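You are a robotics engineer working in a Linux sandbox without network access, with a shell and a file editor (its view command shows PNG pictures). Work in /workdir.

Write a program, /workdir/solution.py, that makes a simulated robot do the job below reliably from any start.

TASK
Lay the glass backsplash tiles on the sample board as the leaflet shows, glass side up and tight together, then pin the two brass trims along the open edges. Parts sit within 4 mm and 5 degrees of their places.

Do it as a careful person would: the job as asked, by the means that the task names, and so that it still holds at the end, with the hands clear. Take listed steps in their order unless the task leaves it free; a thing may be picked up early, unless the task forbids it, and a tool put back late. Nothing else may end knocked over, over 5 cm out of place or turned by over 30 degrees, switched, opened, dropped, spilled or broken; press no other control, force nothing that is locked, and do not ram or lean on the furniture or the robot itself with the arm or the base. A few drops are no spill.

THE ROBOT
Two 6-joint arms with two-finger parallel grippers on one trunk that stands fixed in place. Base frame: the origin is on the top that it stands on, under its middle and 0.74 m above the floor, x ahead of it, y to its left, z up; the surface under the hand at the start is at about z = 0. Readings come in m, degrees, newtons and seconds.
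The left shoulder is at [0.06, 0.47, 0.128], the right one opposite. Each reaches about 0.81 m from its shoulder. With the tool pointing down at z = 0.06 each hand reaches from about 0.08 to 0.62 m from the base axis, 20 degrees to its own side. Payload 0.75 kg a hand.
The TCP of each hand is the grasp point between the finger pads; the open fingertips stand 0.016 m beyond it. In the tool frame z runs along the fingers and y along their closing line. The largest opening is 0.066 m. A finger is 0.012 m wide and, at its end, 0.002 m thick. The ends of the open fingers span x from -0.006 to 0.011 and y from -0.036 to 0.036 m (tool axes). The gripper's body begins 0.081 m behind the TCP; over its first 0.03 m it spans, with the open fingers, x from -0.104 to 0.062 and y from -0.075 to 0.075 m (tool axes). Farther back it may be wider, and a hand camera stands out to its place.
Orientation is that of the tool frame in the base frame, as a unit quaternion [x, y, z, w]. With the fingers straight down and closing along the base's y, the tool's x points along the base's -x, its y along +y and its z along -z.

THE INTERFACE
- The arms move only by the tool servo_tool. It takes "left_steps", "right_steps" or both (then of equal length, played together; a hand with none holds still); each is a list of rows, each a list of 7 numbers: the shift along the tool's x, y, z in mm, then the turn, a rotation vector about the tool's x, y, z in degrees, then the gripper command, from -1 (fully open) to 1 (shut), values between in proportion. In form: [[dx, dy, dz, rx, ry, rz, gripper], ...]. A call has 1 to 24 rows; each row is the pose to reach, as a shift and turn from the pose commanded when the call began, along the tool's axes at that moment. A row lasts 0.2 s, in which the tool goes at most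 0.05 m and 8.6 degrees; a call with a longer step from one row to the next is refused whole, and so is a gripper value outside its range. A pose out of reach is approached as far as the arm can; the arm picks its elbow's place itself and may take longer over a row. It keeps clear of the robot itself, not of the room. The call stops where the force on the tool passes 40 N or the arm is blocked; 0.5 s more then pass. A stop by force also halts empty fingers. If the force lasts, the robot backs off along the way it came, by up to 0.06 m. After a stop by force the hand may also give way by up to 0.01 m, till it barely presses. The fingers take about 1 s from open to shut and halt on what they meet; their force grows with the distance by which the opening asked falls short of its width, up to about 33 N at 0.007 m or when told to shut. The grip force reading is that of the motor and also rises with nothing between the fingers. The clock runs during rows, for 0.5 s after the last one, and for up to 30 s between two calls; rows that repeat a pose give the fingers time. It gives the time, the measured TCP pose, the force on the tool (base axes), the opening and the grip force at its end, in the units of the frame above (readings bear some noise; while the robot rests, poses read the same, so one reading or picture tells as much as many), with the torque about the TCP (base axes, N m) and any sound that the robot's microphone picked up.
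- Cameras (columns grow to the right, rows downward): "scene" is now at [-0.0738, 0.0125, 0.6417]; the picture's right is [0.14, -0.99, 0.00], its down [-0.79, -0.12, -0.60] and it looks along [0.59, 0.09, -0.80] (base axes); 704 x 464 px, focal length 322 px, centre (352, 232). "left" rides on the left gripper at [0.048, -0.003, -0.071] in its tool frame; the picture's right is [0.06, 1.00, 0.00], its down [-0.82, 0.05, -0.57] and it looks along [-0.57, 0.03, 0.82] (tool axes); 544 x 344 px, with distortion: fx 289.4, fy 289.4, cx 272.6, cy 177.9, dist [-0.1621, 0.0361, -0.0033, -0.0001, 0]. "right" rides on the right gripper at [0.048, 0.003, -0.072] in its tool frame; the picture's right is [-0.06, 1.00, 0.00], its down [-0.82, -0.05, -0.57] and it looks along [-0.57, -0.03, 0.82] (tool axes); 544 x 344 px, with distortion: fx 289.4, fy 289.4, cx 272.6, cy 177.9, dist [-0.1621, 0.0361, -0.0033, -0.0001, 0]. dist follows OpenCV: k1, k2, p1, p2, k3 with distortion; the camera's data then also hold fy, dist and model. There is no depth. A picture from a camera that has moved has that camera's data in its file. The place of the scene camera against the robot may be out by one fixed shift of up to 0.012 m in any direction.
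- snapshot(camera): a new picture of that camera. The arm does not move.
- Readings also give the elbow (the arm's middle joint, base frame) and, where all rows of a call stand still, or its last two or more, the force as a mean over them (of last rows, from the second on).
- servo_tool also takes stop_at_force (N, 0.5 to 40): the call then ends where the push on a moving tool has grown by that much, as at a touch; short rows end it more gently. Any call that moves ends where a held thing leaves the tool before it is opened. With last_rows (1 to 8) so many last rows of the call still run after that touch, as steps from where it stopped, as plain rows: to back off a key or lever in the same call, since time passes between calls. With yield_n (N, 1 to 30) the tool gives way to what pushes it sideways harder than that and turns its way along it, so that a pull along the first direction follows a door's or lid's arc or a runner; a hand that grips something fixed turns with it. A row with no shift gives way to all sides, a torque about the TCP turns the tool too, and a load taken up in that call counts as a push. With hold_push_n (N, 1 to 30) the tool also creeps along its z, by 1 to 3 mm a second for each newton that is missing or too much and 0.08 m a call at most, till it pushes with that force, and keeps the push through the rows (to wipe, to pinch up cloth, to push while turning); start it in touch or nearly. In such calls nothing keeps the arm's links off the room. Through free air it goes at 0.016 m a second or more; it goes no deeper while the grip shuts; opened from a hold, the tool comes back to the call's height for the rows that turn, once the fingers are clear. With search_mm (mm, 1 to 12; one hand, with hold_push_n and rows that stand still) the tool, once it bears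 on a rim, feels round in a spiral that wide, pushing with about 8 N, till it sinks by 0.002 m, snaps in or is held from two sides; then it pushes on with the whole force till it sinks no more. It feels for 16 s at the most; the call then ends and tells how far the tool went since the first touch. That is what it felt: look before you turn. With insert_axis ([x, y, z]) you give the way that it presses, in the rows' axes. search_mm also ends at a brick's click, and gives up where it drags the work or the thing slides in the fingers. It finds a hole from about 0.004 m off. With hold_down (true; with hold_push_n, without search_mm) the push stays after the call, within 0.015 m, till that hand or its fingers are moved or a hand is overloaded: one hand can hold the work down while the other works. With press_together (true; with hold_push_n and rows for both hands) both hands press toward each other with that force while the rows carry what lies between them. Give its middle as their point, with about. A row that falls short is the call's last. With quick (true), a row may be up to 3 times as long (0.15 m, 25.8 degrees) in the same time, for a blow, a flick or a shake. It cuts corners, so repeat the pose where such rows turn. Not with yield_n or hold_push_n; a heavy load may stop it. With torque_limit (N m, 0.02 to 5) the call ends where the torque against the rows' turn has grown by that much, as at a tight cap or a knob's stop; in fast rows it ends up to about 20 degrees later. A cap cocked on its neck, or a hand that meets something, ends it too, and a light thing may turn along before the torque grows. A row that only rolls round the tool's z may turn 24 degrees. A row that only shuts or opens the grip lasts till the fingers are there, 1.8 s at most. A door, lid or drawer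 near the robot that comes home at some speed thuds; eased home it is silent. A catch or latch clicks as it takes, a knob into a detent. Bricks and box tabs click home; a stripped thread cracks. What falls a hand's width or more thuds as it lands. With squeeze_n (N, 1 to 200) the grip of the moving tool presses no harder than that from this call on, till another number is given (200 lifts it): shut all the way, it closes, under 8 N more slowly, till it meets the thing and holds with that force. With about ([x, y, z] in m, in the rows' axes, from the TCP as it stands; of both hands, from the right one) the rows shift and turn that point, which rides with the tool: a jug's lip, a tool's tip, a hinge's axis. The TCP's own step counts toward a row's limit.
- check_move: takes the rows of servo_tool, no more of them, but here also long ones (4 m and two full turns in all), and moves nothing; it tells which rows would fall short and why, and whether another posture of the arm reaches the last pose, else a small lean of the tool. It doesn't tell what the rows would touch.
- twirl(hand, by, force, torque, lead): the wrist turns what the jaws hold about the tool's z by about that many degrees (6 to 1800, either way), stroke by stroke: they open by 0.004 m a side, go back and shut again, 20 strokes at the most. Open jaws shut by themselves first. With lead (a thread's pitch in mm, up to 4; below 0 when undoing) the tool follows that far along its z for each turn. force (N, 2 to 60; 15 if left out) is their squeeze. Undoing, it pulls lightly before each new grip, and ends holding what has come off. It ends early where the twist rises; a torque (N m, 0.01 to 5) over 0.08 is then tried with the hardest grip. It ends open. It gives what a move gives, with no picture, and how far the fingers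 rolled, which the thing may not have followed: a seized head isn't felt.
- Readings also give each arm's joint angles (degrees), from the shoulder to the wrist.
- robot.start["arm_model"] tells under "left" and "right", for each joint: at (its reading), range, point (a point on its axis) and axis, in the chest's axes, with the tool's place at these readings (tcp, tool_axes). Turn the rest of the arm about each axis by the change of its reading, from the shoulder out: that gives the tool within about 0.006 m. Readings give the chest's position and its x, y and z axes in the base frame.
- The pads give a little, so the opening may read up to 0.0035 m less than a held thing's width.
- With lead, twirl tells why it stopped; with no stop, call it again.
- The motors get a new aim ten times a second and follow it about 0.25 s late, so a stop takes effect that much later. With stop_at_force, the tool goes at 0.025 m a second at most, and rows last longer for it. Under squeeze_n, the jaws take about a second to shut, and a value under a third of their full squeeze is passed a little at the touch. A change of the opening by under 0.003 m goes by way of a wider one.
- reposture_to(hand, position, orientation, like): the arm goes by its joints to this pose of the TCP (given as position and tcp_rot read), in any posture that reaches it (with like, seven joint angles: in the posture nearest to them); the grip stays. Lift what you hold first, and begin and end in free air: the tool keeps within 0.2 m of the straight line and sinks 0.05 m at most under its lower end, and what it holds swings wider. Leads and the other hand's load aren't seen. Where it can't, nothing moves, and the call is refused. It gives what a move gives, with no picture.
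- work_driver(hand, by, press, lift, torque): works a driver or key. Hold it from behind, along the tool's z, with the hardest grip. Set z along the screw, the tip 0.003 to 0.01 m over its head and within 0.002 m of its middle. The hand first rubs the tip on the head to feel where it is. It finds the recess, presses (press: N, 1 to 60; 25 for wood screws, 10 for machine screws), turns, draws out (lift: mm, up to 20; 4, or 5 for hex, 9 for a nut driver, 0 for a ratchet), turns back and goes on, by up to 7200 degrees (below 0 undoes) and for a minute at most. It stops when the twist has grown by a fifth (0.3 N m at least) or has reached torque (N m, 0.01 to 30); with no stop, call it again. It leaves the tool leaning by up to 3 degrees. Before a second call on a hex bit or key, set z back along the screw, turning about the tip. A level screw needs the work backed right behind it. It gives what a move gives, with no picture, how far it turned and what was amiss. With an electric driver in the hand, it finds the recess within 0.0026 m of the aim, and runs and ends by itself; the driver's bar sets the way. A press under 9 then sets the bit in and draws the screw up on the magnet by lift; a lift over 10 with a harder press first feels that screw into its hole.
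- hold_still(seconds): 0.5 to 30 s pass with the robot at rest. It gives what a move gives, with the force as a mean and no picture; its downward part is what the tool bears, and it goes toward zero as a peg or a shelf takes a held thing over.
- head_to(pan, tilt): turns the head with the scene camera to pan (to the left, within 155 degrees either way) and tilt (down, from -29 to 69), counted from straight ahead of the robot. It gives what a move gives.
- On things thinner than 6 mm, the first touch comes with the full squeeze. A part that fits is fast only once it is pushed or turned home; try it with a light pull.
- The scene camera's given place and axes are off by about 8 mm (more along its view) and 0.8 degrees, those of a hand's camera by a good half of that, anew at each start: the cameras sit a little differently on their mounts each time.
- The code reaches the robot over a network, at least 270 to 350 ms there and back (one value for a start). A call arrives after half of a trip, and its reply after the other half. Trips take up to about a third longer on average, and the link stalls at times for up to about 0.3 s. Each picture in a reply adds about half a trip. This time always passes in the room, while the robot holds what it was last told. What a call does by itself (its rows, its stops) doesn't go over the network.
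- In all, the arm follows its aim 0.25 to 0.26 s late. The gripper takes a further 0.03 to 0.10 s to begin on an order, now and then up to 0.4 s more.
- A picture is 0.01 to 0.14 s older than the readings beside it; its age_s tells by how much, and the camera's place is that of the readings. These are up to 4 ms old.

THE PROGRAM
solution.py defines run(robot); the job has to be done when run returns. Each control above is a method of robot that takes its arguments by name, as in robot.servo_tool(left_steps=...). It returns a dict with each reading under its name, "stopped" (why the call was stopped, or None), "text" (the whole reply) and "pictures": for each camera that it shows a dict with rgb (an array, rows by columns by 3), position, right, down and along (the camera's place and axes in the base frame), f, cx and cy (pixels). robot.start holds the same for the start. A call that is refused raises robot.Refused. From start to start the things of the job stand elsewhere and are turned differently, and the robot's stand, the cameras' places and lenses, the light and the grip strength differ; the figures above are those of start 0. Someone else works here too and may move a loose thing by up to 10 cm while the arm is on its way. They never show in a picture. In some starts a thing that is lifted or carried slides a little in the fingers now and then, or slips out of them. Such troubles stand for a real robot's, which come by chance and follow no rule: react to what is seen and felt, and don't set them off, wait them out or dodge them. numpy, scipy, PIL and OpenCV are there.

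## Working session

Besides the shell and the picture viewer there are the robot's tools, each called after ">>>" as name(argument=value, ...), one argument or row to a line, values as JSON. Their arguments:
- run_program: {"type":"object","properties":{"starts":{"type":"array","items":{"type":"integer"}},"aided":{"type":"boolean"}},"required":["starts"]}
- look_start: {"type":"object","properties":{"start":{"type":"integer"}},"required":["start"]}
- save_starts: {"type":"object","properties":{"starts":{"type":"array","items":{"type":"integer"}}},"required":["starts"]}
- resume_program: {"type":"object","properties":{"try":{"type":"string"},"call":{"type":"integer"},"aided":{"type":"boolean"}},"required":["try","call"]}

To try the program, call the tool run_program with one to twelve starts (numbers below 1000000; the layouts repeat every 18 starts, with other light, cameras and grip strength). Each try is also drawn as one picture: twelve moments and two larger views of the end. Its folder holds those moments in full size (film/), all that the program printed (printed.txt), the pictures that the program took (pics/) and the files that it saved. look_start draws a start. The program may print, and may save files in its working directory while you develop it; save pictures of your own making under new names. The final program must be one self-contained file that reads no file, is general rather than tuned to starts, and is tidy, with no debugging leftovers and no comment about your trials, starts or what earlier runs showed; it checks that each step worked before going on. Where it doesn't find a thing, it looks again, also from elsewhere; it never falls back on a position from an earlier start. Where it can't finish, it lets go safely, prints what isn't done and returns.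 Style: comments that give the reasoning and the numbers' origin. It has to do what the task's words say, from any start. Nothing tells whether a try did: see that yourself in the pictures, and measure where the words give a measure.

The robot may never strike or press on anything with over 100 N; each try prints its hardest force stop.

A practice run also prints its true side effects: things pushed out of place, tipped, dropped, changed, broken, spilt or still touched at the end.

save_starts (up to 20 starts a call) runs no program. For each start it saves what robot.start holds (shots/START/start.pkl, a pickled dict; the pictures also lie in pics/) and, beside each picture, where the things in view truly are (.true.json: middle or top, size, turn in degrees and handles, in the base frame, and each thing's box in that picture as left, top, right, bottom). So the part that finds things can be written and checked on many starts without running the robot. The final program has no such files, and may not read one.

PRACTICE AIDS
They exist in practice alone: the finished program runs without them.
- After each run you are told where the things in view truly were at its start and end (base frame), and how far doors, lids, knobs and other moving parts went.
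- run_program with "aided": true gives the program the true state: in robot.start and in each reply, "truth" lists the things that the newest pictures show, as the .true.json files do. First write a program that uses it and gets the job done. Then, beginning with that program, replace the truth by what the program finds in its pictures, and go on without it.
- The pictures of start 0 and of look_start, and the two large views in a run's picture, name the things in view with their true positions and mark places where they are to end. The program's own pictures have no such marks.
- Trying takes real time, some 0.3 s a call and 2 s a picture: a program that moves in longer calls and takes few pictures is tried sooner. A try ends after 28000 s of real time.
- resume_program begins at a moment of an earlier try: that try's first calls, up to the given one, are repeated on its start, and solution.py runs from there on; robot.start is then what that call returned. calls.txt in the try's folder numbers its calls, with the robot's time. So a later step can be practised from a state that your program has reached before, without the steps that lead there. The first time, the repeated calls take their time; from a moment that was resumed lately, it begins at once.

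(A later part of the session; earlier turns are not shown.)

```bash
cd /workdir && cat src/p2_vision.py
```

```text
# ---------------------------------------------------------------------------
# Pictures
# ---------------------------------------------------------------------------

# Hues are log(R/G) and log(B/G), counted from the board's grey.
WOOD_HUE, TRAY_HUE, GREEN_HUE = (0.14, -0.22), (-0.19, 0.11), (-0.17, -0.19)
USUAL_CAST, CAST_SIGMA = np.array([0.06, -0.08]), 0.07
WOOD_OVER_GREY = 0.22  # the table is this much brighter than board and trays (log)
EDGE_NOISE = 0.35  # px, what is left of blur and bloom along a whole edge


class Picture:
    """A hand camera's picture, with the camera's pose and what the fingers hide."""

    def __init__(self, data, mount, hand, gap):
        self.data, self.mount, self.gap = data, mount, gap
        self.camera = hand @ mount
        self.hand = hand
        self.rgb = cv2.GaussianBlur(data["rgb"].astype(np.float32), (0, 0), 0.6)
        self.size = np.array(self.rgb.shape[1::-1])
        self.free = self._free_of_fingers()
        self.colours = self._colours()

    def project(self, points):
        """Pixels of points in the camera's frame; far outside if out of view."""
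        depth = np.maximum(points[..., 2], 1e-3)
        x, y = points[..., 0] / depth, points[..., 1] / depth
        # The lens model holds out to the picture's corners, a slope of about 1.4.
        squeeze = np.minimum(1, 1.9 / np.maximum(np.hypot(x, y), 1e-9))
        x, y = x * squeeze, y * squeeze
        k1, k2, p1, p2, k3 = self.data["dist"]
        r2 = x * x + y * y
        gain = 1 + r2 * (k1 + r2 * (k2 + r2 * k3))
        return np.stack([self.data["f"] * (x * gain + 2 * p1 * x * y + p2 * (r2 + 2 * x * x)) + self.data["cx"],
                         self.data["fy"] * (y * gain + 2 * p2 * x * y + p1 * (r2 + 2 * y * y)) + self.data["cy"]], -1)

    def pixels(self, points):
        """Pixels of points in the base frame."""
        return self.project(apply(inverse(self.camera), points))

    def shows(self, pixels):
        return sample(self.free, pixels) > 0.99

    def _free_of_fingers(self):
        hidden = np.zeros(self.rgb.shape[:2], np.uint8)
        for sign in (1, -1):
            corners = on_finger(FINGER_OUTLINE, self.gap, sign)
            ring = np.linspace(corners, np.roll(corners, -1, 0), 12, axis=1).reshape(-1, 3)
            cv2.fillPoly(hidden, [np.round(self.project(apply(inverse(self.mount), ring))).astype(np.int32)], 1)
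        hidden[[0, -1]] = hidden[:, [0, -1]] = 1
        return 1 - cv2.dilate(hidden, np.ones((7, 7), np.uint8)).astype(np.float32)

    def _colours(self):
        """For each material, a map from 0 to 1 of how much a pixel looks like it."""
        logs = np.log(self.rgb + 5)
        a, b, light = logs[..., 0] - logs[..., 1], logs[..., 2] - logs[..., 1], logs[..., 1]
        usable = (self.free > 0) & (self.rgb.max(2) < 250) & (self.rgb.max(2) > 50)
        cast = colour_cast(a[usable], b[usable])
        a, b = a - cast[0], b - cast[1]

        def near(hue, within):
            return ramp(np.hypot(a - hue[0], b - hue[1]), 2 * within, within)

        grey, wood, tray = near((0, 0), 0.06), near(WOOD_HUE, 0.07), near(TRAY_HUE, 0.07)
        # White glass has the board's hue too, so grey counts little toward the plain brightness.
        plain = np.r_[light[(grey > 0.9) & usable][::3], light[(tray > 0.9) & usable],
                      light[(wood > 0.9) & (self.free > 0)] - WOOD_OVER_GREY]
        light = light - (np.median(plain) if len(plain) > 500 else math.log(150))
        glare = ramp(self.rgb.min(2), 215, 245)
        white = np.maximum(near((-0.02, 0.01), 0.08) * ramp(light, 0.05, 0.35), glare)
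        blue = ramp(b, 0.17, 0.25) * ramp(a, -0.03, -0.1)
        yellow = ramp(-b - 0.9 * a, 0.14, 0.26) * ramp(a, -0.14, -0.08)
        # Brass pales on its way to glare: red and green reach the camera's limit first.
        shine = np.maximum(ramp(light, 0.38, 0.5), ramp(self.rgb[..., :2].min(2), 218, 238)) * ramp(a, -0.2, -0.14) * ramp(b, 0.2, 0.12)
        return {"grey": grey * ramp(light, -0.9, -0.6) * ramp(light, 0.5, 0.3),
                "wood": wood,
                "green": ramp(-a - b, 0.1, 0.22) * ramp(a, -0.02, -0.07) * ramp(b, -0.02, -0.08) * ramp(a, -0.4, -0.3),
                "teal": ramp(-a - 1.5 * np.abs(b - 0.02), 0.18, 0.32),
                "blue": blue,
                "dark blue": blue * ramp(b, 0.33, 0.42),
                "light blue": blue * ramp(b, 0.44, 0.35),
                "white": white,
                "glare": glare,
                "brass": np.minimum(yellow + glare + shine, 1),
                "dark": ramp(light, -0.25, -0.6)}


def sample(image, pixels):
    """Values of an image between its pixels; zero outside it."""
    pixels = np.asarray(pixels, np.float32)
    rows = pixels.reshape(-1, pixels.shape[-2] if pixels.ndim > 1 else 1, 2)
    values = cv2.remap(image, rows, None, cv2.INTER_LINEAR, borderMode=cv2.BORDER_CONSTANT)
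    return values.reshape(pixels.shape[:-1] + image.shape[2:])


def colour_cast(a, b):
    """The tint of light and camera: the offset that best explains the three large surfaces."""
    counts = np.histogram2d(a, b, bins=121, range=[(-0.605, 0.605)] * 2)[0]
    density = cv2.GaussianBlur(counts.astype(np.float32), (0, 0), 2.0)
    score = sum(np.roll(density, (-round(100 * da), -round(100 * db)), (0, 1)) * weight
                for (da, db), weight in (((0, 0), 1.0), (WOOD_HUE, 0.7), (TRAY_HUE, 1.0)))
    offsets = np.stack(np.mgrid[-60:61, -60:61], -1) / 100
    score = (score + 1e-6) * np.exp(-0.5 * np.sum(((offsets - USUAL_CAST) / CAST_SIGMA) ** 2, -1))
    return offsets[np.unravel_index(score.argmax(), score.shape)].astype(np.float32)


# ---------------------------------------------------------------------------
# Fitting known shapes to the edges in a picture
# ---------------------------------------------------------------------------

# Points along one edge, its direction, a point on its inner side, the material
# on that side, and whether that side is brighter (1), darker (-1) or either (0).
Edge = namedtuple("Edge", "points direction inner colour brighter")
Fit = namedtuple("Fit", "pose covariance support seen")


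def straight_edge(start, end, inner, colour, brighter=0):
    length = np.linalg.norm(end - start)
    count = max(3, round(length / (4 * MM)))
    places = (np.arange(count)[:, None] + 1) / (count + 1)
    return Edge(start + places * (end - start), (end - start) / length, inner, colour, brighter)


def box_edges(box, eye, top_only=False):
    """The edges of a box's silhouette as seen from eye, or those of its top face."""
    bounds, edges = np.array([box.low, box.high]), []
    faces = np.array([eye < box.low, eye > box.high])
    for along, i, j in itertools.product(range(3), (0, 1), (0, 1)):
        first, second = [axis for axis in range(3) if axis != along]
        if not (along < 2 and j == 1 if top_only else faces[i, first] != faces[j, second]):
            continue
        start, end = bounds.copy()
        start[first] = end[first] = bounds[i, first]
        start[second] = end[second] = bounds[j, second]
        inner = bounds.mean(0)
        if top_only:
            inner[2] = box.high[2]
        edges.append(straight_edge(start, end, inner, box.colour))
    return edges


def hole_edges():
    angles = np.arange(8) * math.pi / 4
    ring = np.c_[np.cos(angles), np.sin(angles), 0 * angles]
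    return [Edge(np.r_[hole, 0] + HOLE_RADIUS * ring, np.cross((0, 0, 1), ring), np.r_[hole, 0], "dark", -1)
            for hole in HOLES]


def behind(box, points, eye, margin):
    """Which points a box, grown by margin, hides from eye."""
    rays = eye - points
    rays[np.abs(rays) < 1e-9] = 1e-9
    near, far = (box.low - margin - points) / rays, (box.high + margin - points) / rays
    return np.maximum(near, far).min(1) > np.maximum(np.minimum(near, far).max(1), 0)


class Shape:
    """Boxes, and maybe further edges, that move together."""

    def __init__(self, boxes, fixed_edges=(), plain=()):
        self.boxes, self.fixed_edges, self.plain = list(boxes), list(fixed_edges), list(plain)

    def edges(self, eye):
        """The edges that show from eye, which is given in the shape's own frame."""
        edges = [(edge, None) for edge in self.fixed_edges]
        edges += [(edge, box) for box in self.boxes for edge in box_edges(box, eye)]
        shown = []
        for edge, owner in edges:
            keep = np.ones(len(edge.points), bool)
            for box in self.boxes + self.plain:
                if box is not owner:
                    keep &= ~behind(box, edge.points, eye, 0.7 * MM)
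            shown.append((edge, keep))
        return shown


class Outline:
    """A shape's edge points as they fall in a picture at one pose."""

    def __init__(self, picture, shape, pose, covers=()):
        local = inverse(picture.camera) @ pose
        shown = shape.edges(inverse(local)[:3, 3])

        def gather(field):
            return np.concatenate([np.broadcast_to(getattr(edge, field), edge.points.shape) for edge, _ in shown])

        points, keep = gather("points"), np.concatenate([keep for _, keep in shown])
        which = np.repeat(np.arange(len(shown)), [len(keep) for _, keep in shown])
        for box, place in covers:
            keep &= ~behind(box, apply(inverse(place) @ pose, points), apply(inverse(place), picture.camera[:3, 3]), 2 * MM)
        pixels = picture.project(apply(local, points))
        keep &= picture.shows(pixels)
        self.points, self.pixels, self.which = points[keep], pixels[keep], which[keep]
        self.edges, self.picture = [edge for edge, _ in shown], picture
        along = picture.project(apply(local, self.points + 1e-4 * gather("direction")[keep])) - self.pixels
        inward = picture.project(apply(local, self.points + 1e-3 * (gather("inner")[keep] - self.points))) - self.pixels
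        self.spacing = np.linalg.norm(along, axis=1) * 40  # px between neighbouring points
        self.along = along / np.maximum(np.linalg.norm(along, axis=1, keepdims=True), 1e-12)
        across = self.along[:, ::-1] * (1, -1)
        self.outward = across * np.where(np.sum(across * inward, 1) > 0, -1, 1)[:, None]
        # How far each point moves outward in the picture for a step of the shape.
        moved = [picture.project(apply(local @ to_pose(1e-5 * step), self.points)) for step in np.eye(6)]
        self.slopes = np.sum((np.array(moved) - self.pixels) * self.outward, -1).T / 1e-5

    def strengths(self, reach):
        """How much it looks like this edge, from reach px inside to reach px outside."""
        offsets = np.arange(-reach - 2, reach + 3)
        pixels = self.pixels[:, None] + offsets[:, None] * self.outward[:, None]
        profile = sum(sample(self.picture.rgb, pixels + k * self.along[:, None]) for k in (-1.5, 0, 1.5)) / 3
        change = profile[:, 1:-3] - profile[:, 3:-1]
        contrast = np.linalg.norm(change, axis=2)
        likeness = np.ones_like(contrast)
        for index in np.unique(self.which):
            edge, rows = self.edges[index], self.which == index
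            if edge.colour:
                inside = sample(self.picture.colours[edge.colour], pixels[rows])
                likeness[rows] = 0.25 + 0.55 * inside[:, :-4] + 0.2 * np.maximum(inside[:, :-4] - inside[:, 4:], 0)
            contrast[rows] *= edge.brighter * change[rows].sum(2) >= 0
        peak = np.ones_like(contrast, bool)
        peak[:, [0, -1]] = False
        peak[:, 1:-1] = (contrast[:, 1:-1] >= contrast[:, 2:]) & (contrast[:, 1:-1] > contrast[:, :-2])
        # Grain gives contrasts up to about 10 grey levels, a real edge 30 or more.
        strength = peak * likeness * (contrast ** 2 / (contrast ** 2 + 20 ** 2)) * self.picture.shows(pixels[:, 2:-2])
        left, right = np.roll(contrast, 1, 1), np.roll(contrast, -1, 1)
        fraction = np.clip(0.5 * (left - right) / np.minimum(left - 2 * contrast + right, -1e-6), -0.5, 0.5)
        return strength, offsets[2:-2] + fraction


def likeliest_step(outline, covariance, tries=300):
    """The step that brings most of an outline onto edges.

    Each try ties a few random points to edges that are still plausible for
    them, narrowing its pose as it goes. So stray edges can't trap the fit.
    """
    slopes, rng = outline.slopes, np.random.default_rng(0)
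    sigmas = np.sqrt(np.einsum("ni,ij,nj->n", slopes, covariance, slopes))
    reach = int(np.clip(3 * np.percentile(sigmas, 80), 4, 50))
    strength, offsets = outline.strengths(reach)
    steps, spreads = np.zeros((tries, 6)), np.tile(covariance, (tries, 1, 1))
    # Short edges fix directions that long ones leave open, so they are drawn more often.
    chances = 1 / np.sqrt(np.bincount(outline.which)[outline.which])
    for _ in range(14):
        point = rng.choice(len(slopes), tries, p=chances / chances.sum())
        gain = np.einsum("tij,tj->ti", spreads, slopes[point])
        variance = np.sum(gain * slopes[point], 1) + 0.7 ** 2
        miss = offsets[point] - np.sum(steps * slopes[point], 1)[:, None]
        odds = np.cumsum(strength[point] ** 2 * np.exp(-0.25 * miss ** 2 / variance[:, None]), 1)
        drawn = rng.random(tries) * (odds[:, -1] + 0.03)
        tied = drawn < odds[:, -1]
        miss = miss[np.arange(tries), (odds > drawn[:, None]).argmax(1)]
        steps += gain * (tied * miss / variance)[:, None]
        spreads -= gain[:, :, None] * gain[:, None] * (tied / variance)[:, None, None]
    soft = cv2.GaussianBlur(strength.astype(np.float32), (7, 1), 1.2) * 3
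    columns = np.clip(np.round(steps @ slopes.T).astype(int) + reach, 0, 2 * reach)
    weights = np.minimum(1, 12 / np.bincount(outline.which)[outline.which]) ** 0.5
    scores = soft[np.arange(len(slopes)), columns] @ weights
    scores -= 0.25 * np.einsum("ti,ij,tj->t", steps, np.linalg.inv(covariance), steps)
    return steps[scores.argmax()]


def fit_shape(picture, shape, guess, covariance, covers=()):
    """Fits a shape near a guess, whose covariance is given in the shape's own axes.

    covers are (box, pose) pairs that may stand in front of it. The fit's support
    is the share of the outline that lies on fitting edges, seen its length in px.
    """
    pose, prior = guess, np.linalg.inv(covariance)
    outline = Outline(picture, shape, pose, covers)
    for stage in range(6):
        if len(outline.points) < 8:
            return Fit(guess, covariance, 0.0, 0.0)
        if stage < 2:
            step = likeliest_step(outline, covariance if stage == 0 else covariance / 6)
        else:
            strength, offsets = outline.strengths(4)
            best = (strength * np.exp(-0.5 * (offsets / 1.5) ** 2)).argmax(1)
            strength, miss = (values[np.arange(len(best)), best] for values in (strength, offsets))
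            # The errors along one edge go together: it counts as four points at most.
            weights = strength / (1 + (miss / 0.7) ** 2) ** 2 / EDGE_NOISE ** 2
            weights *= np.minimum(1, 4 / np.bincount(outline.which)[outline.which])
            information = prior + outline.slopes.T @ (outline.slopes * weights[:, None])
            step = np.linalg.solve(information, outline.slopes.T @ (weights * miss) - prior @ to_step(inverse(guess) @ pose))
        pose = pose @ to_pose(step)
        if stage < 5:
            outline = Outline(picture, shape, pose, covers)
    lengths = np.minimum(outline.spacing, 8)
    # From close up, the rounding of an edge spans more than a pixel.
    allowed = np.maximum(1, 0.5 * MM * np.linalg.norm(outline.slopes[:, :3], axis=1))
    support = np.sum(lengths * ramp(strength, 0.08, 0.35) * ramp(np.abs(miss) / allowed, 1.8, 1.0)) / lengths.sum()
    return Fit(pose, np.linalg.inv(information), float(support), float(lengths.sum()))


def finger_shape(gap):
    edges = []
    for sign in (1, -1):
        inner = on_finger(np.array([0, 6, -18]) * MM, gap, sign)
        edges += [straight_edge(*on_finger(ends, gap, sign), inner, None, -1) for ends in FINGER_EDGES]
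    return Shape([], edges)


def bevelled(box):
    """A brass bar as its outline shows it: its edges are rounded off."""
    return Box(box.low + 0.35 * MM, box.high - 0.35 * MM, box.colour)


def glass(box):
    """A tile's glass stands 1.7 mm back from the rim of a backing 3 mm thick."""
    return Box(box.low + np.array([1.7, 1.7, 3]) * MM, box.high - np.array([1.7, 1.7, 0]) * MM, box.colour)


def part_shape(kind):
    if kind == MOSAIC:
        square = glass(box_mm((-12.5, -12.5, -4), (12.5, 12.5, 4), None))
        return Shape([Box(square.low + (k * 25 * MM, 0, 0), square.high + (k * 25 * MM, 0, 0), "light blue" if k % 2 else "dark blue")
                      for k in range(-2, 3)])
    return Shape([(bevelled if kind.colour == "brass" else glass)(part_box(kind))])


def board_shape(laid=(), with_tiles=True):
    """The board with what is laid on it. Without their own edges, tiles still hide others."""
    tiles = [slot_box(slot) for slot in laid if slot.kind in TILE_KINDS]
    bars = RAILS + [slot_box(slot) for slot in laid if slot.kind in TRIM_KINDS]
    tops = [SLAB] + [glass(box) for box in tiles if with_tiles]
    edges = [edge for box in tops for edge in box_edges(box, np.zeros(3), top_only=True)]
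    return Shape(map(bevelled, bars), edges + hole_edges(), [Box(box.low, box.high - (0, 0, MM), None) for box in tiles])


def laid_shape(slot, others):
    """A laid part, less what its neighbours hide of it."""
    corners = [apply(inverse(slot.place), box_corners(box)) for box in RAILS + [slot_box(other) for other in others]]
    return Shape(part_shape(slot.kind).boxes, plain=[Box(each.min(0), each.max(0) - (0, 0, MM), None) for each in corners])


Looks = namedtuple("Looks", "shades whole runs_on")


def looks(picture, kind, pose):
    """How much a part's top has of each colour, and whether it is seen to end, or to run on, where it should end."""
    length, width, thickness = kind.size

    def shade(colour, points):
        pixels = picture.pixels(apply(pose, points + (0, 0, thickness / 2)))
        shown = picture.shows(pixels)
        return sample(picture.colours[colour], pixels[shown]).mean() if shown.mean() > 0.3 else math.nan

    top = outline_points(length - 8 * MM, width - 8 * MM, 4 * MM)
    shades = {other.colour: np.nan_to_num(shade(other.colour, top))
              for other in TILE_KINDS + TRIM_KINDS if other.size == kind.size}
    if "white" in shades:
        # Any glass may glare, so glare says little.
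        shades["white"] -= 0.75 * np.nan_to_num(shade("glare", top))
    beyond = outline_points(6 * MM, width - 8 * MM, 3 * MM) + (length / 2 + 16 * MM, 0, -thickness / 2)
    ends = np.array([shade(kind.colour, apply(turned, beyond)) for turned in same_looks(kind)])
    return Looks(shades, bool(np.all(ends < 0.6)), bool(np.any(ends > 0.6)))


# ---------------------------------------------------------------------------
# Searching a picture for things whose place isn't known
# ---------------------------------------------------------------------------

WORK_AREA = np.array([(0.02, -0.75), (0.72, 0.75)])  # what the hands can reach on the table
SIGHT = 0.42  # farther from the camera, a pixel covers more than 1.5 mm


class PlanView:
    """A picture as seen from straight above, true to scale at one height."""

    def __init__(self, picture, height, cell):
        self.picture, self.height, self.cell = picture, height, cell
        eye, ahead = picture.camera[:3, 3], picture.camera[:3, 2]
        self.middle = eye[:2] + ahead[:2] * min((eye[2] - height) / max(-ahead[2], 0.1), 0.25)
        self.half = round(0.36 / cell)
        cells = np.stack(np.mgrid[-self.half:self.half + 1, -self.half:self.half + 1][::-1], -1)
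        self.points = np.dstack([self.middle + cells * cell, np.full(cells.shape[:2], height)])
        self.pixels = picture.pixels(self.points).astype(np.float32)
        near = np.linalg.norm(self.points[..., :2] - eye[:2], axis=2) < SIGHT
        inside = np.all((self.points[..., :2] > WORK_AREA[0]) & (self.points[..., :2] < WORK_AREA[1]), 2)
        self.shown = (picture.shows(self.pixels) & near & inside).astype(np.float32)

    def colour(self, name):
        return sample(self.picture.colours[name], self.pixels)

    def search(self, maps, angles, score, count):
        """The best few level poses for a pattern, as (score, pose).

        score gets a function mean(map, x, y, length, width), which gives at every
        cell the mean of a map over that rectangle in the pattern's axes, and the
        share of the rectangle that is shown.
        """
        size, found = 2 * self.half + 1, []
        layers = np.dstack([layer * self.shown for layer in maps] + [self.shown]).astype(np.float32)
        for angle in angles:
            warp = cv2.getRotationMatrix2D((self.half, self.half), angle / DEG, 1)
            turned = cv2.split(cv2.warpAffine(layers, warp, (size, size)))

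            def mean(index, x, y, length, width):
                cells = tuple(2 * int(side / self.cell / 2) + 1 for side in (length, width))
                offset = (-round(y / self.cell), -round(x / self.cell))
                total, shown = (np.roll(cv2.blur(turned[k], cells, borderType=cv2.BORDER_CONSTANT), offset, (0, 1))
                                for k in (index, -1))
                return total / (shown + 0.05), shown

            scores = score(mean).astype(np.float32)
            for _ in range(count):
                _, value, _, (column, row) = cv2.minMaxLoc(scores)
                place = (np.array([column, row]) - self.half) * self.cell
                found.append((value, shift(*self.middle, self.height) @ turn(2, angle) @ shift(*place)))
                cv2.circle(scores, (column, row), round(0.02 / self.cell), -9.0, -1)
        best = []
        for value, pose in sorted(found, key=lambda item: -item[0]):
            if len(best) < count and all(distance(pose, other) > 0.02 or abs(wrap(heading(pose) - heading(other))) > 25 * DEG
                                         for _, other in best):
                best.append((value, pose))
        return best


def sides_mean(mean, index, length, width, gap, band):
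    """A map's means in bands along the four sides of a rectangle, gap outside it."""
    x, y = length / 2 + gap + band / 2, width / 2 + gap + band / 2
    return ([mean(index, sign * x, 0, band, width) for sign in (1, -1)]
            + [mean(index, 0, sign * y, length, band) for sign in (1, -1)])


def board_guesses(picture):
    """Poses at which a grey slab shows, with brass where its rails belong."""
    plan = PlanView(picture, BOARD_TOP, 4 * MM)
    tiles = sum(plan.colour(name) for name in ("green", "teal", "blue", "white"))
    slab = np.minimum(plan.colour("grey") + 0.5 * tiles, 1)
    length, width = (SLAB.high - SLAB.low)[:2]

    def score(mean):
        inside, shown = mean(0, 0, 0, length, width)
        total = inside * ramp(shown, 0.1, 0.5)
        for outside, seen in sides_mean(mean, 0, length, width, 4 * MM, 20 * MM):
            total += 0.25 * (0.5 - outside) * ramp(seen, 0, 0.4) * inside
        for rail in RAILS:
            brass, seen = mean(1, *(rail.low + rail.high)[:2] / 2, *((rail.high - rail.low)[:2] + 16 * MM))
            total += 0.6 * (brass - 0.1) * ramp(seen, 0, 0.4) * inside
        return total

    return [pose for _, pose in plan.search([slab, plan.colour("brass")], np.arange(0, 360, 5) * DEG, score, 4)]


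def part_guesses(picture, kind, height, count):
    """Poses at which a patch of a part's colour and size shows."""
    plan = PlanView(picture, height + kind.size[2] / 2, 3 * MM)
    own = plan.colour(kind.colour)
    length, width = kind.size[:2]

    def score(mean):
        # Glare hides the glass's colour in places, so it counts for a little.
        inside, shown = mean(1, 0, 0, length - 3 * MM, width - 3 * MM)
        sides = sides_mean(mean, 0, length, width, 6 * MM, 9 * MM)
        spill = np.max([outside + 0.4 * (1 - seen) for outside, seen in sides], 0)
        return inside * ramp(shown, 0.3, 0.8) - 0.6 * spill - 0.1 * sum(outside for outside, _ in sides)

    angles = np.arange(0, 360 / len(same_looks(kind)), 4 if kind.colour == "brass" else 7.5) * DEG
    found = plan.search([own, np.maximum(own, 0.5 * plan.colour("glare"))], angles, score, count)
    return [pose @ shift(z=-kind.size[2] / 2) for value, pose in found if value > 0.2]
```

```bash
cd /workdir && cat src/p4_things.py src/p5_plan.py
```

```text
# ---------------------------------------------------------------------------
# Where things are
# ---------------------------------------------------------------------------

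# The joints read off by constant angles, drawn anew at each start. With those
# known, the hand's pose is still out by about this much, changing with posture.
OFFSET_SIGMA = np.array([1.5, 1.5, 1.5, 3, 3, 3]) * DEG
LEFT_OVER = spread(1.8, 0.45)
# The share of an outline that has to lie on edges. Chance fits are more likely the
# wider the search; a part's fit may be weaker, as its colour is checked too.
SURE_SUPPORT, GOOD_SUPPORT, FAIR_SUPPORT = 0.8, 0.72, 0.6


class Calibration:
    """A Kalman filter over both arms' joint offsets and the board's place and heading."""

    def __init__(self):
        self.state = np.zeros(15)
        self.covariance = np.diag(np.r_[OFFSET_SIGMA, OFFSET_SIGMA, 1, 1, 10] ** 2)

    def board(self, state=None):
        x, y, angle = (self.state if state is None else state)[12:]
        return shift(x, y, BOARD_TOP) @ turn(2, angle)

    def learn(self, arm, fit):
        """Takes in a fit of the board, made where the arm now stands. False if it makes no sense."""
        own = slice(0, 6) if arm.side == "left" else slice(6, 12)
        read, seen = arm.joints - arm.offsets, inverse(arm.hand) @ fit.pose

        def miss(state):
            return to_step(inverse(forward(arm.side, read + state[own]) @ seen) @ self.board(state))

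        # Second try: the board is loose, and may have been moved since the last view.
        for moved in (self.covariance[12, 12] == 1, True):
            prior, covariance = self.state.copy(), self.covariance.copy()
            if moved:
                prior[12:] = *fit.pose[:2, 3], heading(fit.pose)
                covariance[12:, 12:] += np.diag([0.1, 0.1, 0.5]) ** 2
            state = prior
            for _ in range(3):
                slopes = np.array([miss(state + 1e-6 * step) - miss(state) for step in np.eye(15)]).T / 1e-6
                surprise = slopes @ (state - prior) - miss(state)
                weights = np.linalg.inv(slopes @ covariance @ slopes.T + fit.covariance + LEFT_OVER)
                gain = covariance @ slopes.T @ weights
                state = prior + gain @ surprise
            if surprise @ weights @ surprise < 30:  # chi-square, 6 degrees of freedom
                self.state, self.covariance = state, covariance - gain @ slopes @ covariance
                return True
        return False


def refit(picture, shape, guess, prior, slack, covers=(), least=GOOD_SUPPORT):
    """Fits a shape where it should be, and also with the slack that a nudge would need. None if neither fits."""
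    near, far = (fit_shape(picture, shape, guess, prior + more, covers) for more in (0, slack))
    # The far fit mustn't win merely by hiding a part of its outline.
    better = far.support > max(near.support + 0.05, least + 0.1) and (far.seen > 0.85 * near.seen or near.support < least)
    fit = far if better else near
    return fit if fit.support > least and fit.seen > 60 else None


class Thing:
    """The board or a loose part, followed from picture to picture."""

    least_support = GOOD_SUPPORT

    def __init__(self, pose, covariance, seen_from=None):
        self.pose, self.covariance, self.seen_from = pose, covariance, seen_from

    def follow(self, picture, shape, slack, covers=()):
        # The hand's hidden error changes with its way since the last picture.
        way = np.ones(6) if self.seen_from is None else to_step(inverse(self.seen_from) @ picture.hand)
        share = min(1.0, np.linalg.norm(way[:3]) / 0.1 + np.linalg.norm(way[3:]) / 0.5)
        prior = self.covariance + share * LEFT_OVER + spread(0.3, 0.1)
        fit = refit(picture, shape, self.pose, prior, slack, covers, self.least_support)
        if fit:
            self.pose, self.covariance, self.seen_from = fit.pose, fit.covariance, picture.hand
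        return fit is not None


class Part(Thing):
    """A loose part. Its colour is voted on by all pictures of it."""

    least_support = FAIR_SUPPORT

    def __init__(self, kind, pose, covariance, seen_from=None, rank=(True, 1.0)):
        super().__init__(pose, covariance, seen_from)
        self.kind, self.rank = kind, rank
        self.votes, self.astray = {}, False
        self.pins_known = kind in TILE_KINDS

    def vote(self, shades):
        for colour, shade in shades.items():
            self.votes[colour] = self.votes.get(colour, 0) + shade
        self.kind = max((kind for kind in TILE_KINDS + TRIM_KINDS if kind.size == self.kind.size),
                        key=lambda kind: self.votes[kind.colour])

    def overlaps(self, other):
        return any(box_distance(part_box(a.kind), (inverse(a.pose) @ b.pose)[:3, 3] * (1, 1, 0)) < 6 * MM
                   and abs(a.pose[2, 3] - b.pose[2, 3]) < 0.03 for a, b in ((self, other), (other, self)))


class Load:
    """A part in the fingers. hold is its pose in the hand's frame."""

    def __init__(self, part, hand):
        self.part, self.kind = part, part.kind
        # Shutting puts the part midway between the pads and square to them.
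        hold = inverse(hand) @ part.pose
        across = int(np.abs(hold[1, :3]).argmax())
        self.width = self.kind.size[across]
        normal = hold[:3, across] * np.sign(hold[1, across])
        self.hold = to_pose(np.r_[0, 0, 0, np.cross(normal, (0, 1, 0))]) @ hold
        self.hold[1, 3] = 0

    def follow(self, picture):
        """Between the pads it can only slide and swing in their plane."""
        into_part = np.kron(np.eye(2), self.hold[:3, :3].T)
        prior, slack = (into_part @ covariance @ into_part.T
                        for covariance in (spread(1.5, 0.6, 1.2, 0.6, 1.2, 0.5), spread(6, 0.5, 4, 1, 6, 0.5)))
        fit = refit(picture, part_shape(self.kind), picture.hand @ self.hold, prior, slack, least=FAIR_SUPPORT)
        if fit:
            self.hold = inverse(picture.hand) @ fit.pose
        return fit is not None


def sighted_parts(picture, kind, count, tilt):
    """Fits of the parts of one kind that a picture shows, with their looks. They may lie tilted by about tilt degrees."""
    # The usual height of a part's middle. If it lies lower, it is farther along the line of sight.
    for guess in part_guesses(picture, kind, 24 * MM, count):
        ray = (inverse(guess) @ picture.camera)[:3, 3]
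        prior = spread(6, 6, 4, tilt, tilt, 5)
        prior[:3, :3] += np.outer(ray, ray) * (12 * MM / ray[2]) ** 2
        if kind in TRIM_KINDS:
            prior[0, 0] += (12 * MM) ** 2
        fit = fit_shape(picture, part_shape(kind), guess, prior)
        seen = looks(picture, kind, fit.pose)
        if fit.support > SURE_SUPPORT and fit.seen > 120 and -8 * MM < fit.pose[2, 3] < 55 * MM and max(seen.shades.values()) > 0.2:
            yield fit, seen


def bar_shape(length):
    return part_shape(SHORT_TRIM._replace(size=(length,) + SHORT_TRIM.size[1:]))


def trace_bar(picture, guess):
    """Follows a brass bar both ways from a guess at a piece of it.

    Returns the middle and the length of the stretch that shows, and whether both of its ends do.
    """
    pose = guess
    for length, prior in ((0.1, spread(0.1, 8, 8, 1, 3, 5)), (0.15, spread(0.1, 2, 8, 1, 3, 1.5))):
        pose = fit_shape(picture, bar_shape(length), pose, prior).pose
    outline = Outline(picture, bar_shape(0.6), pose)
    strength = outline.strengths(3)[0].max(1)
    # Evidence for the bar at every 4 mm: the two long edges together. What doesn't show counts nothing.
    cells = np.round((outline.points[:, 0] + 0.3) / (4 * MM)).astype(int)
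    evidence = np.bincount(cells, ramp(strength, 0.08, 0.3) - 0.55, 151)
    shown = np.bincount(cells, minlength=151) >= 2
    total = np.r_[0, np.cumsum(np.where(shown, evidence, -0.01))]
    gains = total[None, 76:] - total[:76, None]
    first, last = np.unravel_index(gains.argmax(), gains.shape) + np.array([0, 76])
    ended = shown[max(first - 3, 0):first].all() and shown[last:last + 3].all()
    return pose @ shift((first + last - 1) * 2 * MM - 0.3), (last - first) * 4 * MM, ended


def measure_trim(picture, middle, length):
    """The kind and the fit of a trim that was traced from end to end, or None."""
    eye = picture.camera[:3, 3]
    for kind in TRIM_KINDS:
        # It looks longer or shorter than it is if it lies nearer or farther than guessed.
        pose = shift(*(middle[:3, 3] - eye) * (kind.size[0] / length - 1)) @ middle
        if -15 * MM < pose[2, 3] < 60 * MM:
            fit = fit_shape(picture, part_shape(kind), pose, spread(2.5, 3, 6, 1, 3, 0.7))
            if fit.support > GOOD_SUPPORT:
                return kind, fit
    return None


def pin_signs(picture, kind, pose):
    """How clearly pins show at both ends of a trim, were it rolled by 1, 2 or 3 quarter turns.

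    A pin differs from what lies 9 mm before and after it along the bar; shadows and glare are wider.
    """
    signs = []
    for quarters in (1, 2, 3):
        patch = np.array([(x, y, z) for x in range(-4, 5) for y in (-1.5, 0, 1.5) for z in (1, 3, 5, 7)]) * MM
        ends = []
        for foot in pin_feet(kind):
            here, before, after = (sample(picture.rgb, picture.pixels(apply(pose @ turn(0, quarters * math.pi / 2), foot + patch + (x, 0, 0))))
                                   for x in (0, -9 * MM, 9 * MM))
            outside = np.maximum(np.maximum(np.minimum(before, after) - here, here - np.maximum(before, after)), 0)
            # The mean over the pin's length, at the place along the bar where it is greatest.
            ends.append(np.linalg.norm(outside, axis=1).reshape(9, -1).mean(1).max())
        signs.append(min(ends))
    return np.array(signs)


def find_mount(arm):
    """Finds where the camera truly sits, from the open fingers in its picture."""
    picture = arm.picture()
    picture.camera, picture.free[4:-4, 4:-4] = arm.mount, 1
    # The task gives about 4 mm and 0.4 degrees for this error.
    turned = adjoint(arm.mount)
    fit = fit_shape(picture, finger_shape(arm.gap), np.eye(4), turned @ spread(4, 4, 5.5, 0.3, 0.3, 0.3) @ turned.T)
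    if fit.support > 0.85:
        arm.mount = inverse(fit.pose) @ arm.mount
    return fit.support > 0.85


def find_board(picture, shape, covers=(), near=None):
    """The best fit of the board anywhere in a picture, or None."""
    wide = spread(12, 12, 12, 4, 4, 5)
    fits = [] if near is None else [fit_shape(picture, shape, near, wide, covers)]
    if not fits or fits[0].support < 0.85:
        fits += [fit_shape(picture, shape, guess, wide, covers) for guess in board_guesses(picture)]
    fits = [fit for fit in fits if fit.support > GOOD_SUPPORT and fit.seen > 500 and fit.covariance[:2, :2].trace() < (3 * MM) ** 2]
    return max(fits, key=lambda fit: fit.support, default=None)


def hand_pose(x, y, z, facing, lean=0.0):
    """A hand whose camera faces this way; the fingers lean that way too by lean."""
    return shift(x, y, z) @ turn(2, facing) @ turn(1, -lean) @ POINTING_DOWN


def vantage(target, height, facing, lean):
    """The hand at a height, with a point just under the fingertips in its picture."""
    hand = hand_pose(0, 0, height, facing, lean)
    eye, ray = apply(hand, (0.044, 0, -0.087)), hand[:3, :3] @ (-0.35, 0, 1)
    return shift(*(target - eye - ray * (target[2] - eye[2]) / ray[2])) @ hand


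# ---------------------------------------------------------------------------
# Choosing arm, grip and way
# ---------------------------------------------------------------------------

HOVER = 42 * MM
LOWEST_HOVER = 68 * MM  # a carried trim's pins then clear a trim on its cradles by 14 mm
# Leaning the hand lengthens the reach. Beyond these its cameras come near the parts.
LEANS = np.array([0, 8, -8, 16, -16, 23, -23, 30]) * DEG
# The fingertips go this far under a part's top: nearly to a tile's underside,
# and on a trim so that its pins are well in before a finger meets the tiles.
TILE_GRIP, TRIM_GRIP = 6.3 * MM, 8.5 * MM
# How much wider than a part the fingers open to take it, and what less room costs.
FINGER_PLAYS = [16 * MM, 8 * MM]
CRAMPED = dict(zip(FINGER_PLAYS + [0.0], (0, 2, 20)))

Grip = namedtuple("Grip", "side lean along")


def above(hand):
    return shift(z=max(HOVER, LOWEST_HOVER - hand[2, 3])) @ hand


def grip_pose(kind, lean, along=0.0):
    """The hand in a part's frame: it grips across the width and faces along x."""
    depth = TRIM_GRIP if kind in TRIM_KINDS else TILE_GRIP
    height = kind.size[2] / 2 - depth + TIP_HALF_WIDTH * abs(math.sin(lean))
    return shift(along, 0, height) @ turn(1, -lean) @ POINTING_DOWN


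class Room:
    """What stands up from the table and has to be kept clear of."""

    # The camera mast and the arms' feet: x, y, radius, height.
    POSTS = [(0, 0, 0.06, 0.7), (0.06, 0.47, 0.085, 0.16), (0.06, -0.47, 0.085, 0.16)]
    HAND = np.r_[box_corners(HAND_BODY), [(0, -0.036, 0), (0, 0.036, 0)]]
    # The robot keeps the gripper off the arm's own foot. By check_move, that comes to keeping the
    # fingers' roots 131 mm from its axis, give or take 9 mm. Cost sets in with 8 mm more for errors.
    FINGER_ROOTS, FOOT_RADIUS, FOOT_TOP = np.array([(-6, -38, -64), (-6, 38, -64)]) * MM, 0.148, 0.17

    def __init__(self):
        self.leaflet = np.array([0.4, 0.05])
        self.left_wall = 0.59  # it can't be nearer than the left arm's foot allows
        self.snags = []

    def put_leaflet_behind(self, board):
        """The leaflet's stand begins 45 mm or more beyond the board, and about in line with it."""
        self.leaflet = np.array([apply(board, box_corners(SLAB))[:, 0].max() + 0.04, board[1, 3]])

    def find_left_wall(self, picture):
        """The wall lies at least as far out as the table's wood is seen to go."""
        ys = np.arange(self.left_wall, 0.85, 5 * MM)
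        points = np.array([[(x, y, 0) for x in np.arange(0.15, 0.7, 10 * MM)] for y in ys])
        pixels = picture.pixels(points)
        shown = picture.shows(pixels) & (np.linalg.norm(points - picture.camera[:3, 3], axis=2) < 0.5)
        wood = (sample(picture.colours["wood"], pixels) * shown).sum(1)
        self.left_wall = ys[wood > np.maximum(6, shown.sum(1) / 2)].max(initial=self.left_wall)

    def intrusion(self, points):
        """How deep the worst of some points reaches into anything."""
        x, y, z = points.T
        # The stand is 0.42 m wide and 0.27 m high, and its face leans back by 30 degrees.
        depths = [np.minimum.reduce([x - self.leaflet[0] - 0.6 * z, 0.26 - np.abs(y - self.leaflet[1]), 0.29 - z])]
        depths += [np.minimum(radius - np.hypot(x - a, y - b), height - z) for a, b, radius, height in self.POSTS]
        # Ornaments stand in the far right corner; walls run along the back and the left.
        depths += [np.minimum.reduce([x - 0.5, -0.42 - y, 0.22 - z]), x - 0.76, y - self.left_wall + 15 * MM]
        return max(0.0, np.max(depths))

    def strain(self, arm, *hands):
        """A cost for working at poses: infinite out of reach, about 1 for a mild drawback."""
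        joints = [arm.solve(hand) for hand in hands]
        if any(angles is None for angles in joints):
            return math.inf
        # A straight elbow makes the hand unsteady, a twisted wrist means long turns.
        stretch = ramp(min(angles[2] for angles in joints), 70 * DEG, 32 * DEG)
        # Where a hand has met something before, it likely would again.
        snags = sum(distance(hands[0], snag) < 7 * MM and abs(hands[0][:3, 1] @ snag[:3, 1]) > 0.9 for snag in self.snags)
        crowding = 0.0
        if np.linalg.norm(hands[0][:3, 3] - shoulder(arm.side)) < 0.28:
            roots = apply(forward(arm.side, joints[0] - arm.offsets), self.FINGER_ROOTS)
            inside = self.FOOT_RADIUS - np.linalg.norm(roots[:, :2] - shoulder(arm.side)[:2], axis=1)
            crowding = np.max(inside * (roots[:, 2] < self.FOOT_TOP), initial=0) / (2.5 * MM)
        return (3 * stretch ** 2 + 0.4 * (joints[0][5] / math.pi) ** 2 + 6 * snags + crowding
                + self.intrusion(apply(hands[0], self.HAND)) / (8 * MM))

    def route(self, arm, goal, carried):
        """Poses on the way to a goal, the goal last. carried are points that ride with the hand."""
        start, end = arm.hand, arm.solve(goal, SAFE_LEEWAY / 2)
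        if end is None:
            return [goal]
        points = np.r_[self.HAND, carried]

        def via(x, y, share):
            pose = forward(arm.side, arm.joints + share * (end - arm.joints))
            pose[:3, 3] = x, y, start[2, 3] + share * (goal[2, 3] - start[2, 3])
            return pose

        def cost(poses):
            joints, worst = arm.joints, 0.0
            for pose in poses:
                if arm.solve(pose, SAFE_LEEWAY / 2) is None:
                    return math.inf
                for joints in arm.line(joints, pose, TRAVEL_STEP):
                    worst = max(worst, self.intrusion(apply(forward(arm.side, joints), points)))
            return worst + len(poses) * MM

        (x0, y0), (x1, y1) = start[:2, 3], goal[:2, 3]
        inner = np.clip(min(x0, x1), 0.24, 0.34)
        return min([[goal], [via(x0, y1, 0.7), goal], [via(x1, y0, 0.3), goal],
                    [via(inner, y0, 0.2), via(inner, y1, 0.8), goal]], key=cost)


def finger_play(obstacles, kind, pose, grip):
    """How much wider than a part the fingers can open without meeting any (box, pose); 0 if they have no room."""
    width = np.abs(grip[:3, 1]) @ kind.size
    for play in FINGER_PLAYS:
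        # Heights are known to about 3 mm, so the finger's last 3 mm are left out.
        finger = np.array([(x, y, -z) for x in (-7, 0, 7) for y, z in ((-2, 3), (3, 3), (5.5, 8), (8, 13))]) * MM
        points = apply(pose @ grip, np.r_[on_finger(finger, width + play, 1), on_finger(finger, width + play, -1)])
        if all(box_distance(box, apply(inverse(place), points)).min() > 0 for box, place in obstacles):
            return play
    return 0.0


def grips(room, arms, kind, pose, crosswise=True, obstacles=(), among=None):
    """For each grip that can be had on a part, its cost and the part's pose turned to suit it."""
    found = {}
    turns = same_looks(kind) if crosswise else same_looks(GREEN)
    # Off its middle a part tends to turn in the fingers, so that is a last resort. Trims are too heavy for much of it.
    offset = min(25 * MM, kind.size[0] / 5)
    for along in offset * np.array([0, -1, 1, -2, 2][:3 if kind in TRIM_KINDS else 5]):
        plays = [finger_play(obstacles, kind, pose @ turned, grip_pose(kind, 0, along)) for turned in turns]
        for arm, lean in itertools.product(arms, LEANS):
            grip, local = Grip(arm.side, lean, along), grip_pose(kind, lean, along)
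            if np.linalg.norm(pose[:3, 3] - shoulder(arm.side)) > 0.74 or (among and grip not in among):
                continue
            cost, index = min((room.strain(arm, pose @ turned @ local, above(pose @ turned @ local)) + CRAMPED[plays[index]], index)
                              for index, turned in enumerate(turns))
            if cost < math.inf:
                found[grip] = cost + (lean / (35 * DEG)) ** 2 + 1.7 * abs(along) / offset, pose @ turns[index]
    return found


def cheapest(first, second):
    """The cost and the grip that suit two sets of grips best; the grip is None if they share none."""
    return min([(first[grip][0] + second[grip][0], grip) for grip in first if grip in second] or [(math.inf, None)])


def resting_places(kind, laid):
    """Flat places on the board to set a part down for the other hand, as (cost, pose)."""
    boxes = [SLAB] + RAILS + [slot_box(slot) for slot in laid]
    low, high = (np.array([getattr(box, end) for box in boxes]) for end in ("low", "high"))

    def heights(points, grown):
        inside = np.all((points[:, None, :2] >= low[:, :2] - grown) & (points[:, None, :2] <= high[:, :2] + grown), 2)
        return np.where(inside, high[:, 2], -1).max(1)

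    length, width, thickness = kind.size
    # A trim stands on its pins, which have to miss all joints and holes.
    feet, legs, margin = outline_points(0.8 * length, 0.8 * width), 0.0, 0.1 * MM
    if kind in TRIM_KINDS:
        feet, legs, margin = pin_feet(kind), PIN_LENGTH, 7 * MM
    # The part itself, and the room that the open fingers need.
    needed = np.r_[outline_points(length, width), outline_points(12 * MM, width + 26 * MM)]
    for x, y, angle in itertools.product(np.arange(-140, 141, 20) * MM, np.arange(-105, 106, 15) * MM, np.arange(0, 180, 30) * DEG):
        pose = shift(x, y) @ turn(2, angle)
        points = apply(pose, feet)
        under = np.r_[heights(points, margin), heights(points, -margin if legs else margin)]
        if under.min() < max(under.max(), 0) or np.linalg.norm(points[:, None, :2] - HOLES, axis=2).min() < 1.5 * margin:
            continue
        if heights(apply(pose, needed), 8 * MM).max() <= under[0] + 0.75 * legs:
            # Fingers may disturb laid tiles, so the bare board is better.
            yield (2.0 if under[0] > 0 else 0.0), shift(z=under[0] + legs + thickness / 2) @ pose


# A finger's near and far edge from its tip up, in the hand's frame.
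FINGER_SIDES = np.r_[np.linspace((4.9, 0, 0), (14.1, 0, -46), 24), np.linspace((-4.9, 0, 0), (-21.5, 0, -46), 24)] * MM
PUSH_HEIGHT, PUSH_RUN_UP = 2 * MM, 9 * MM


def pushing_poses(direction):
    """Ways for both fingertips to touch a tile's edge at the origin from behind a direction, as (cost, hand).

    Two fingertips side by side push a tile square, where one would let it jam askew.
    """
    for sign, lean in itertools.product((1, -1), LEANS):
        hand = hand_pose(0, 0, 0, math.atan2(sign * direction[1], sign * direction[0]), lean)
        points = apply(hand, FINGER_SIDES)
        points[:, 2] += (raised := PUSH_HEIGHT - points[:, 2].min())
        ahead = (points[points[:, 2] < 8 * MM] @ direction).max()
        # Fingers that hang over the tile press it down more than they push it.
        overhang = (points[points[:, 2] < 20 * MM] @ direction).max() - ahead
        # Facing the tile, the camera sees the rails behind it.
        cost = (lean / (35 * DEG)) ** 2 + 2 * ramp(overhang, 5 * MM, 10 * MM) + 0.5 * (sign < 0)
        yield cost, shift(*(-ahead * direction + (0, 0, raised))) @ hand
```

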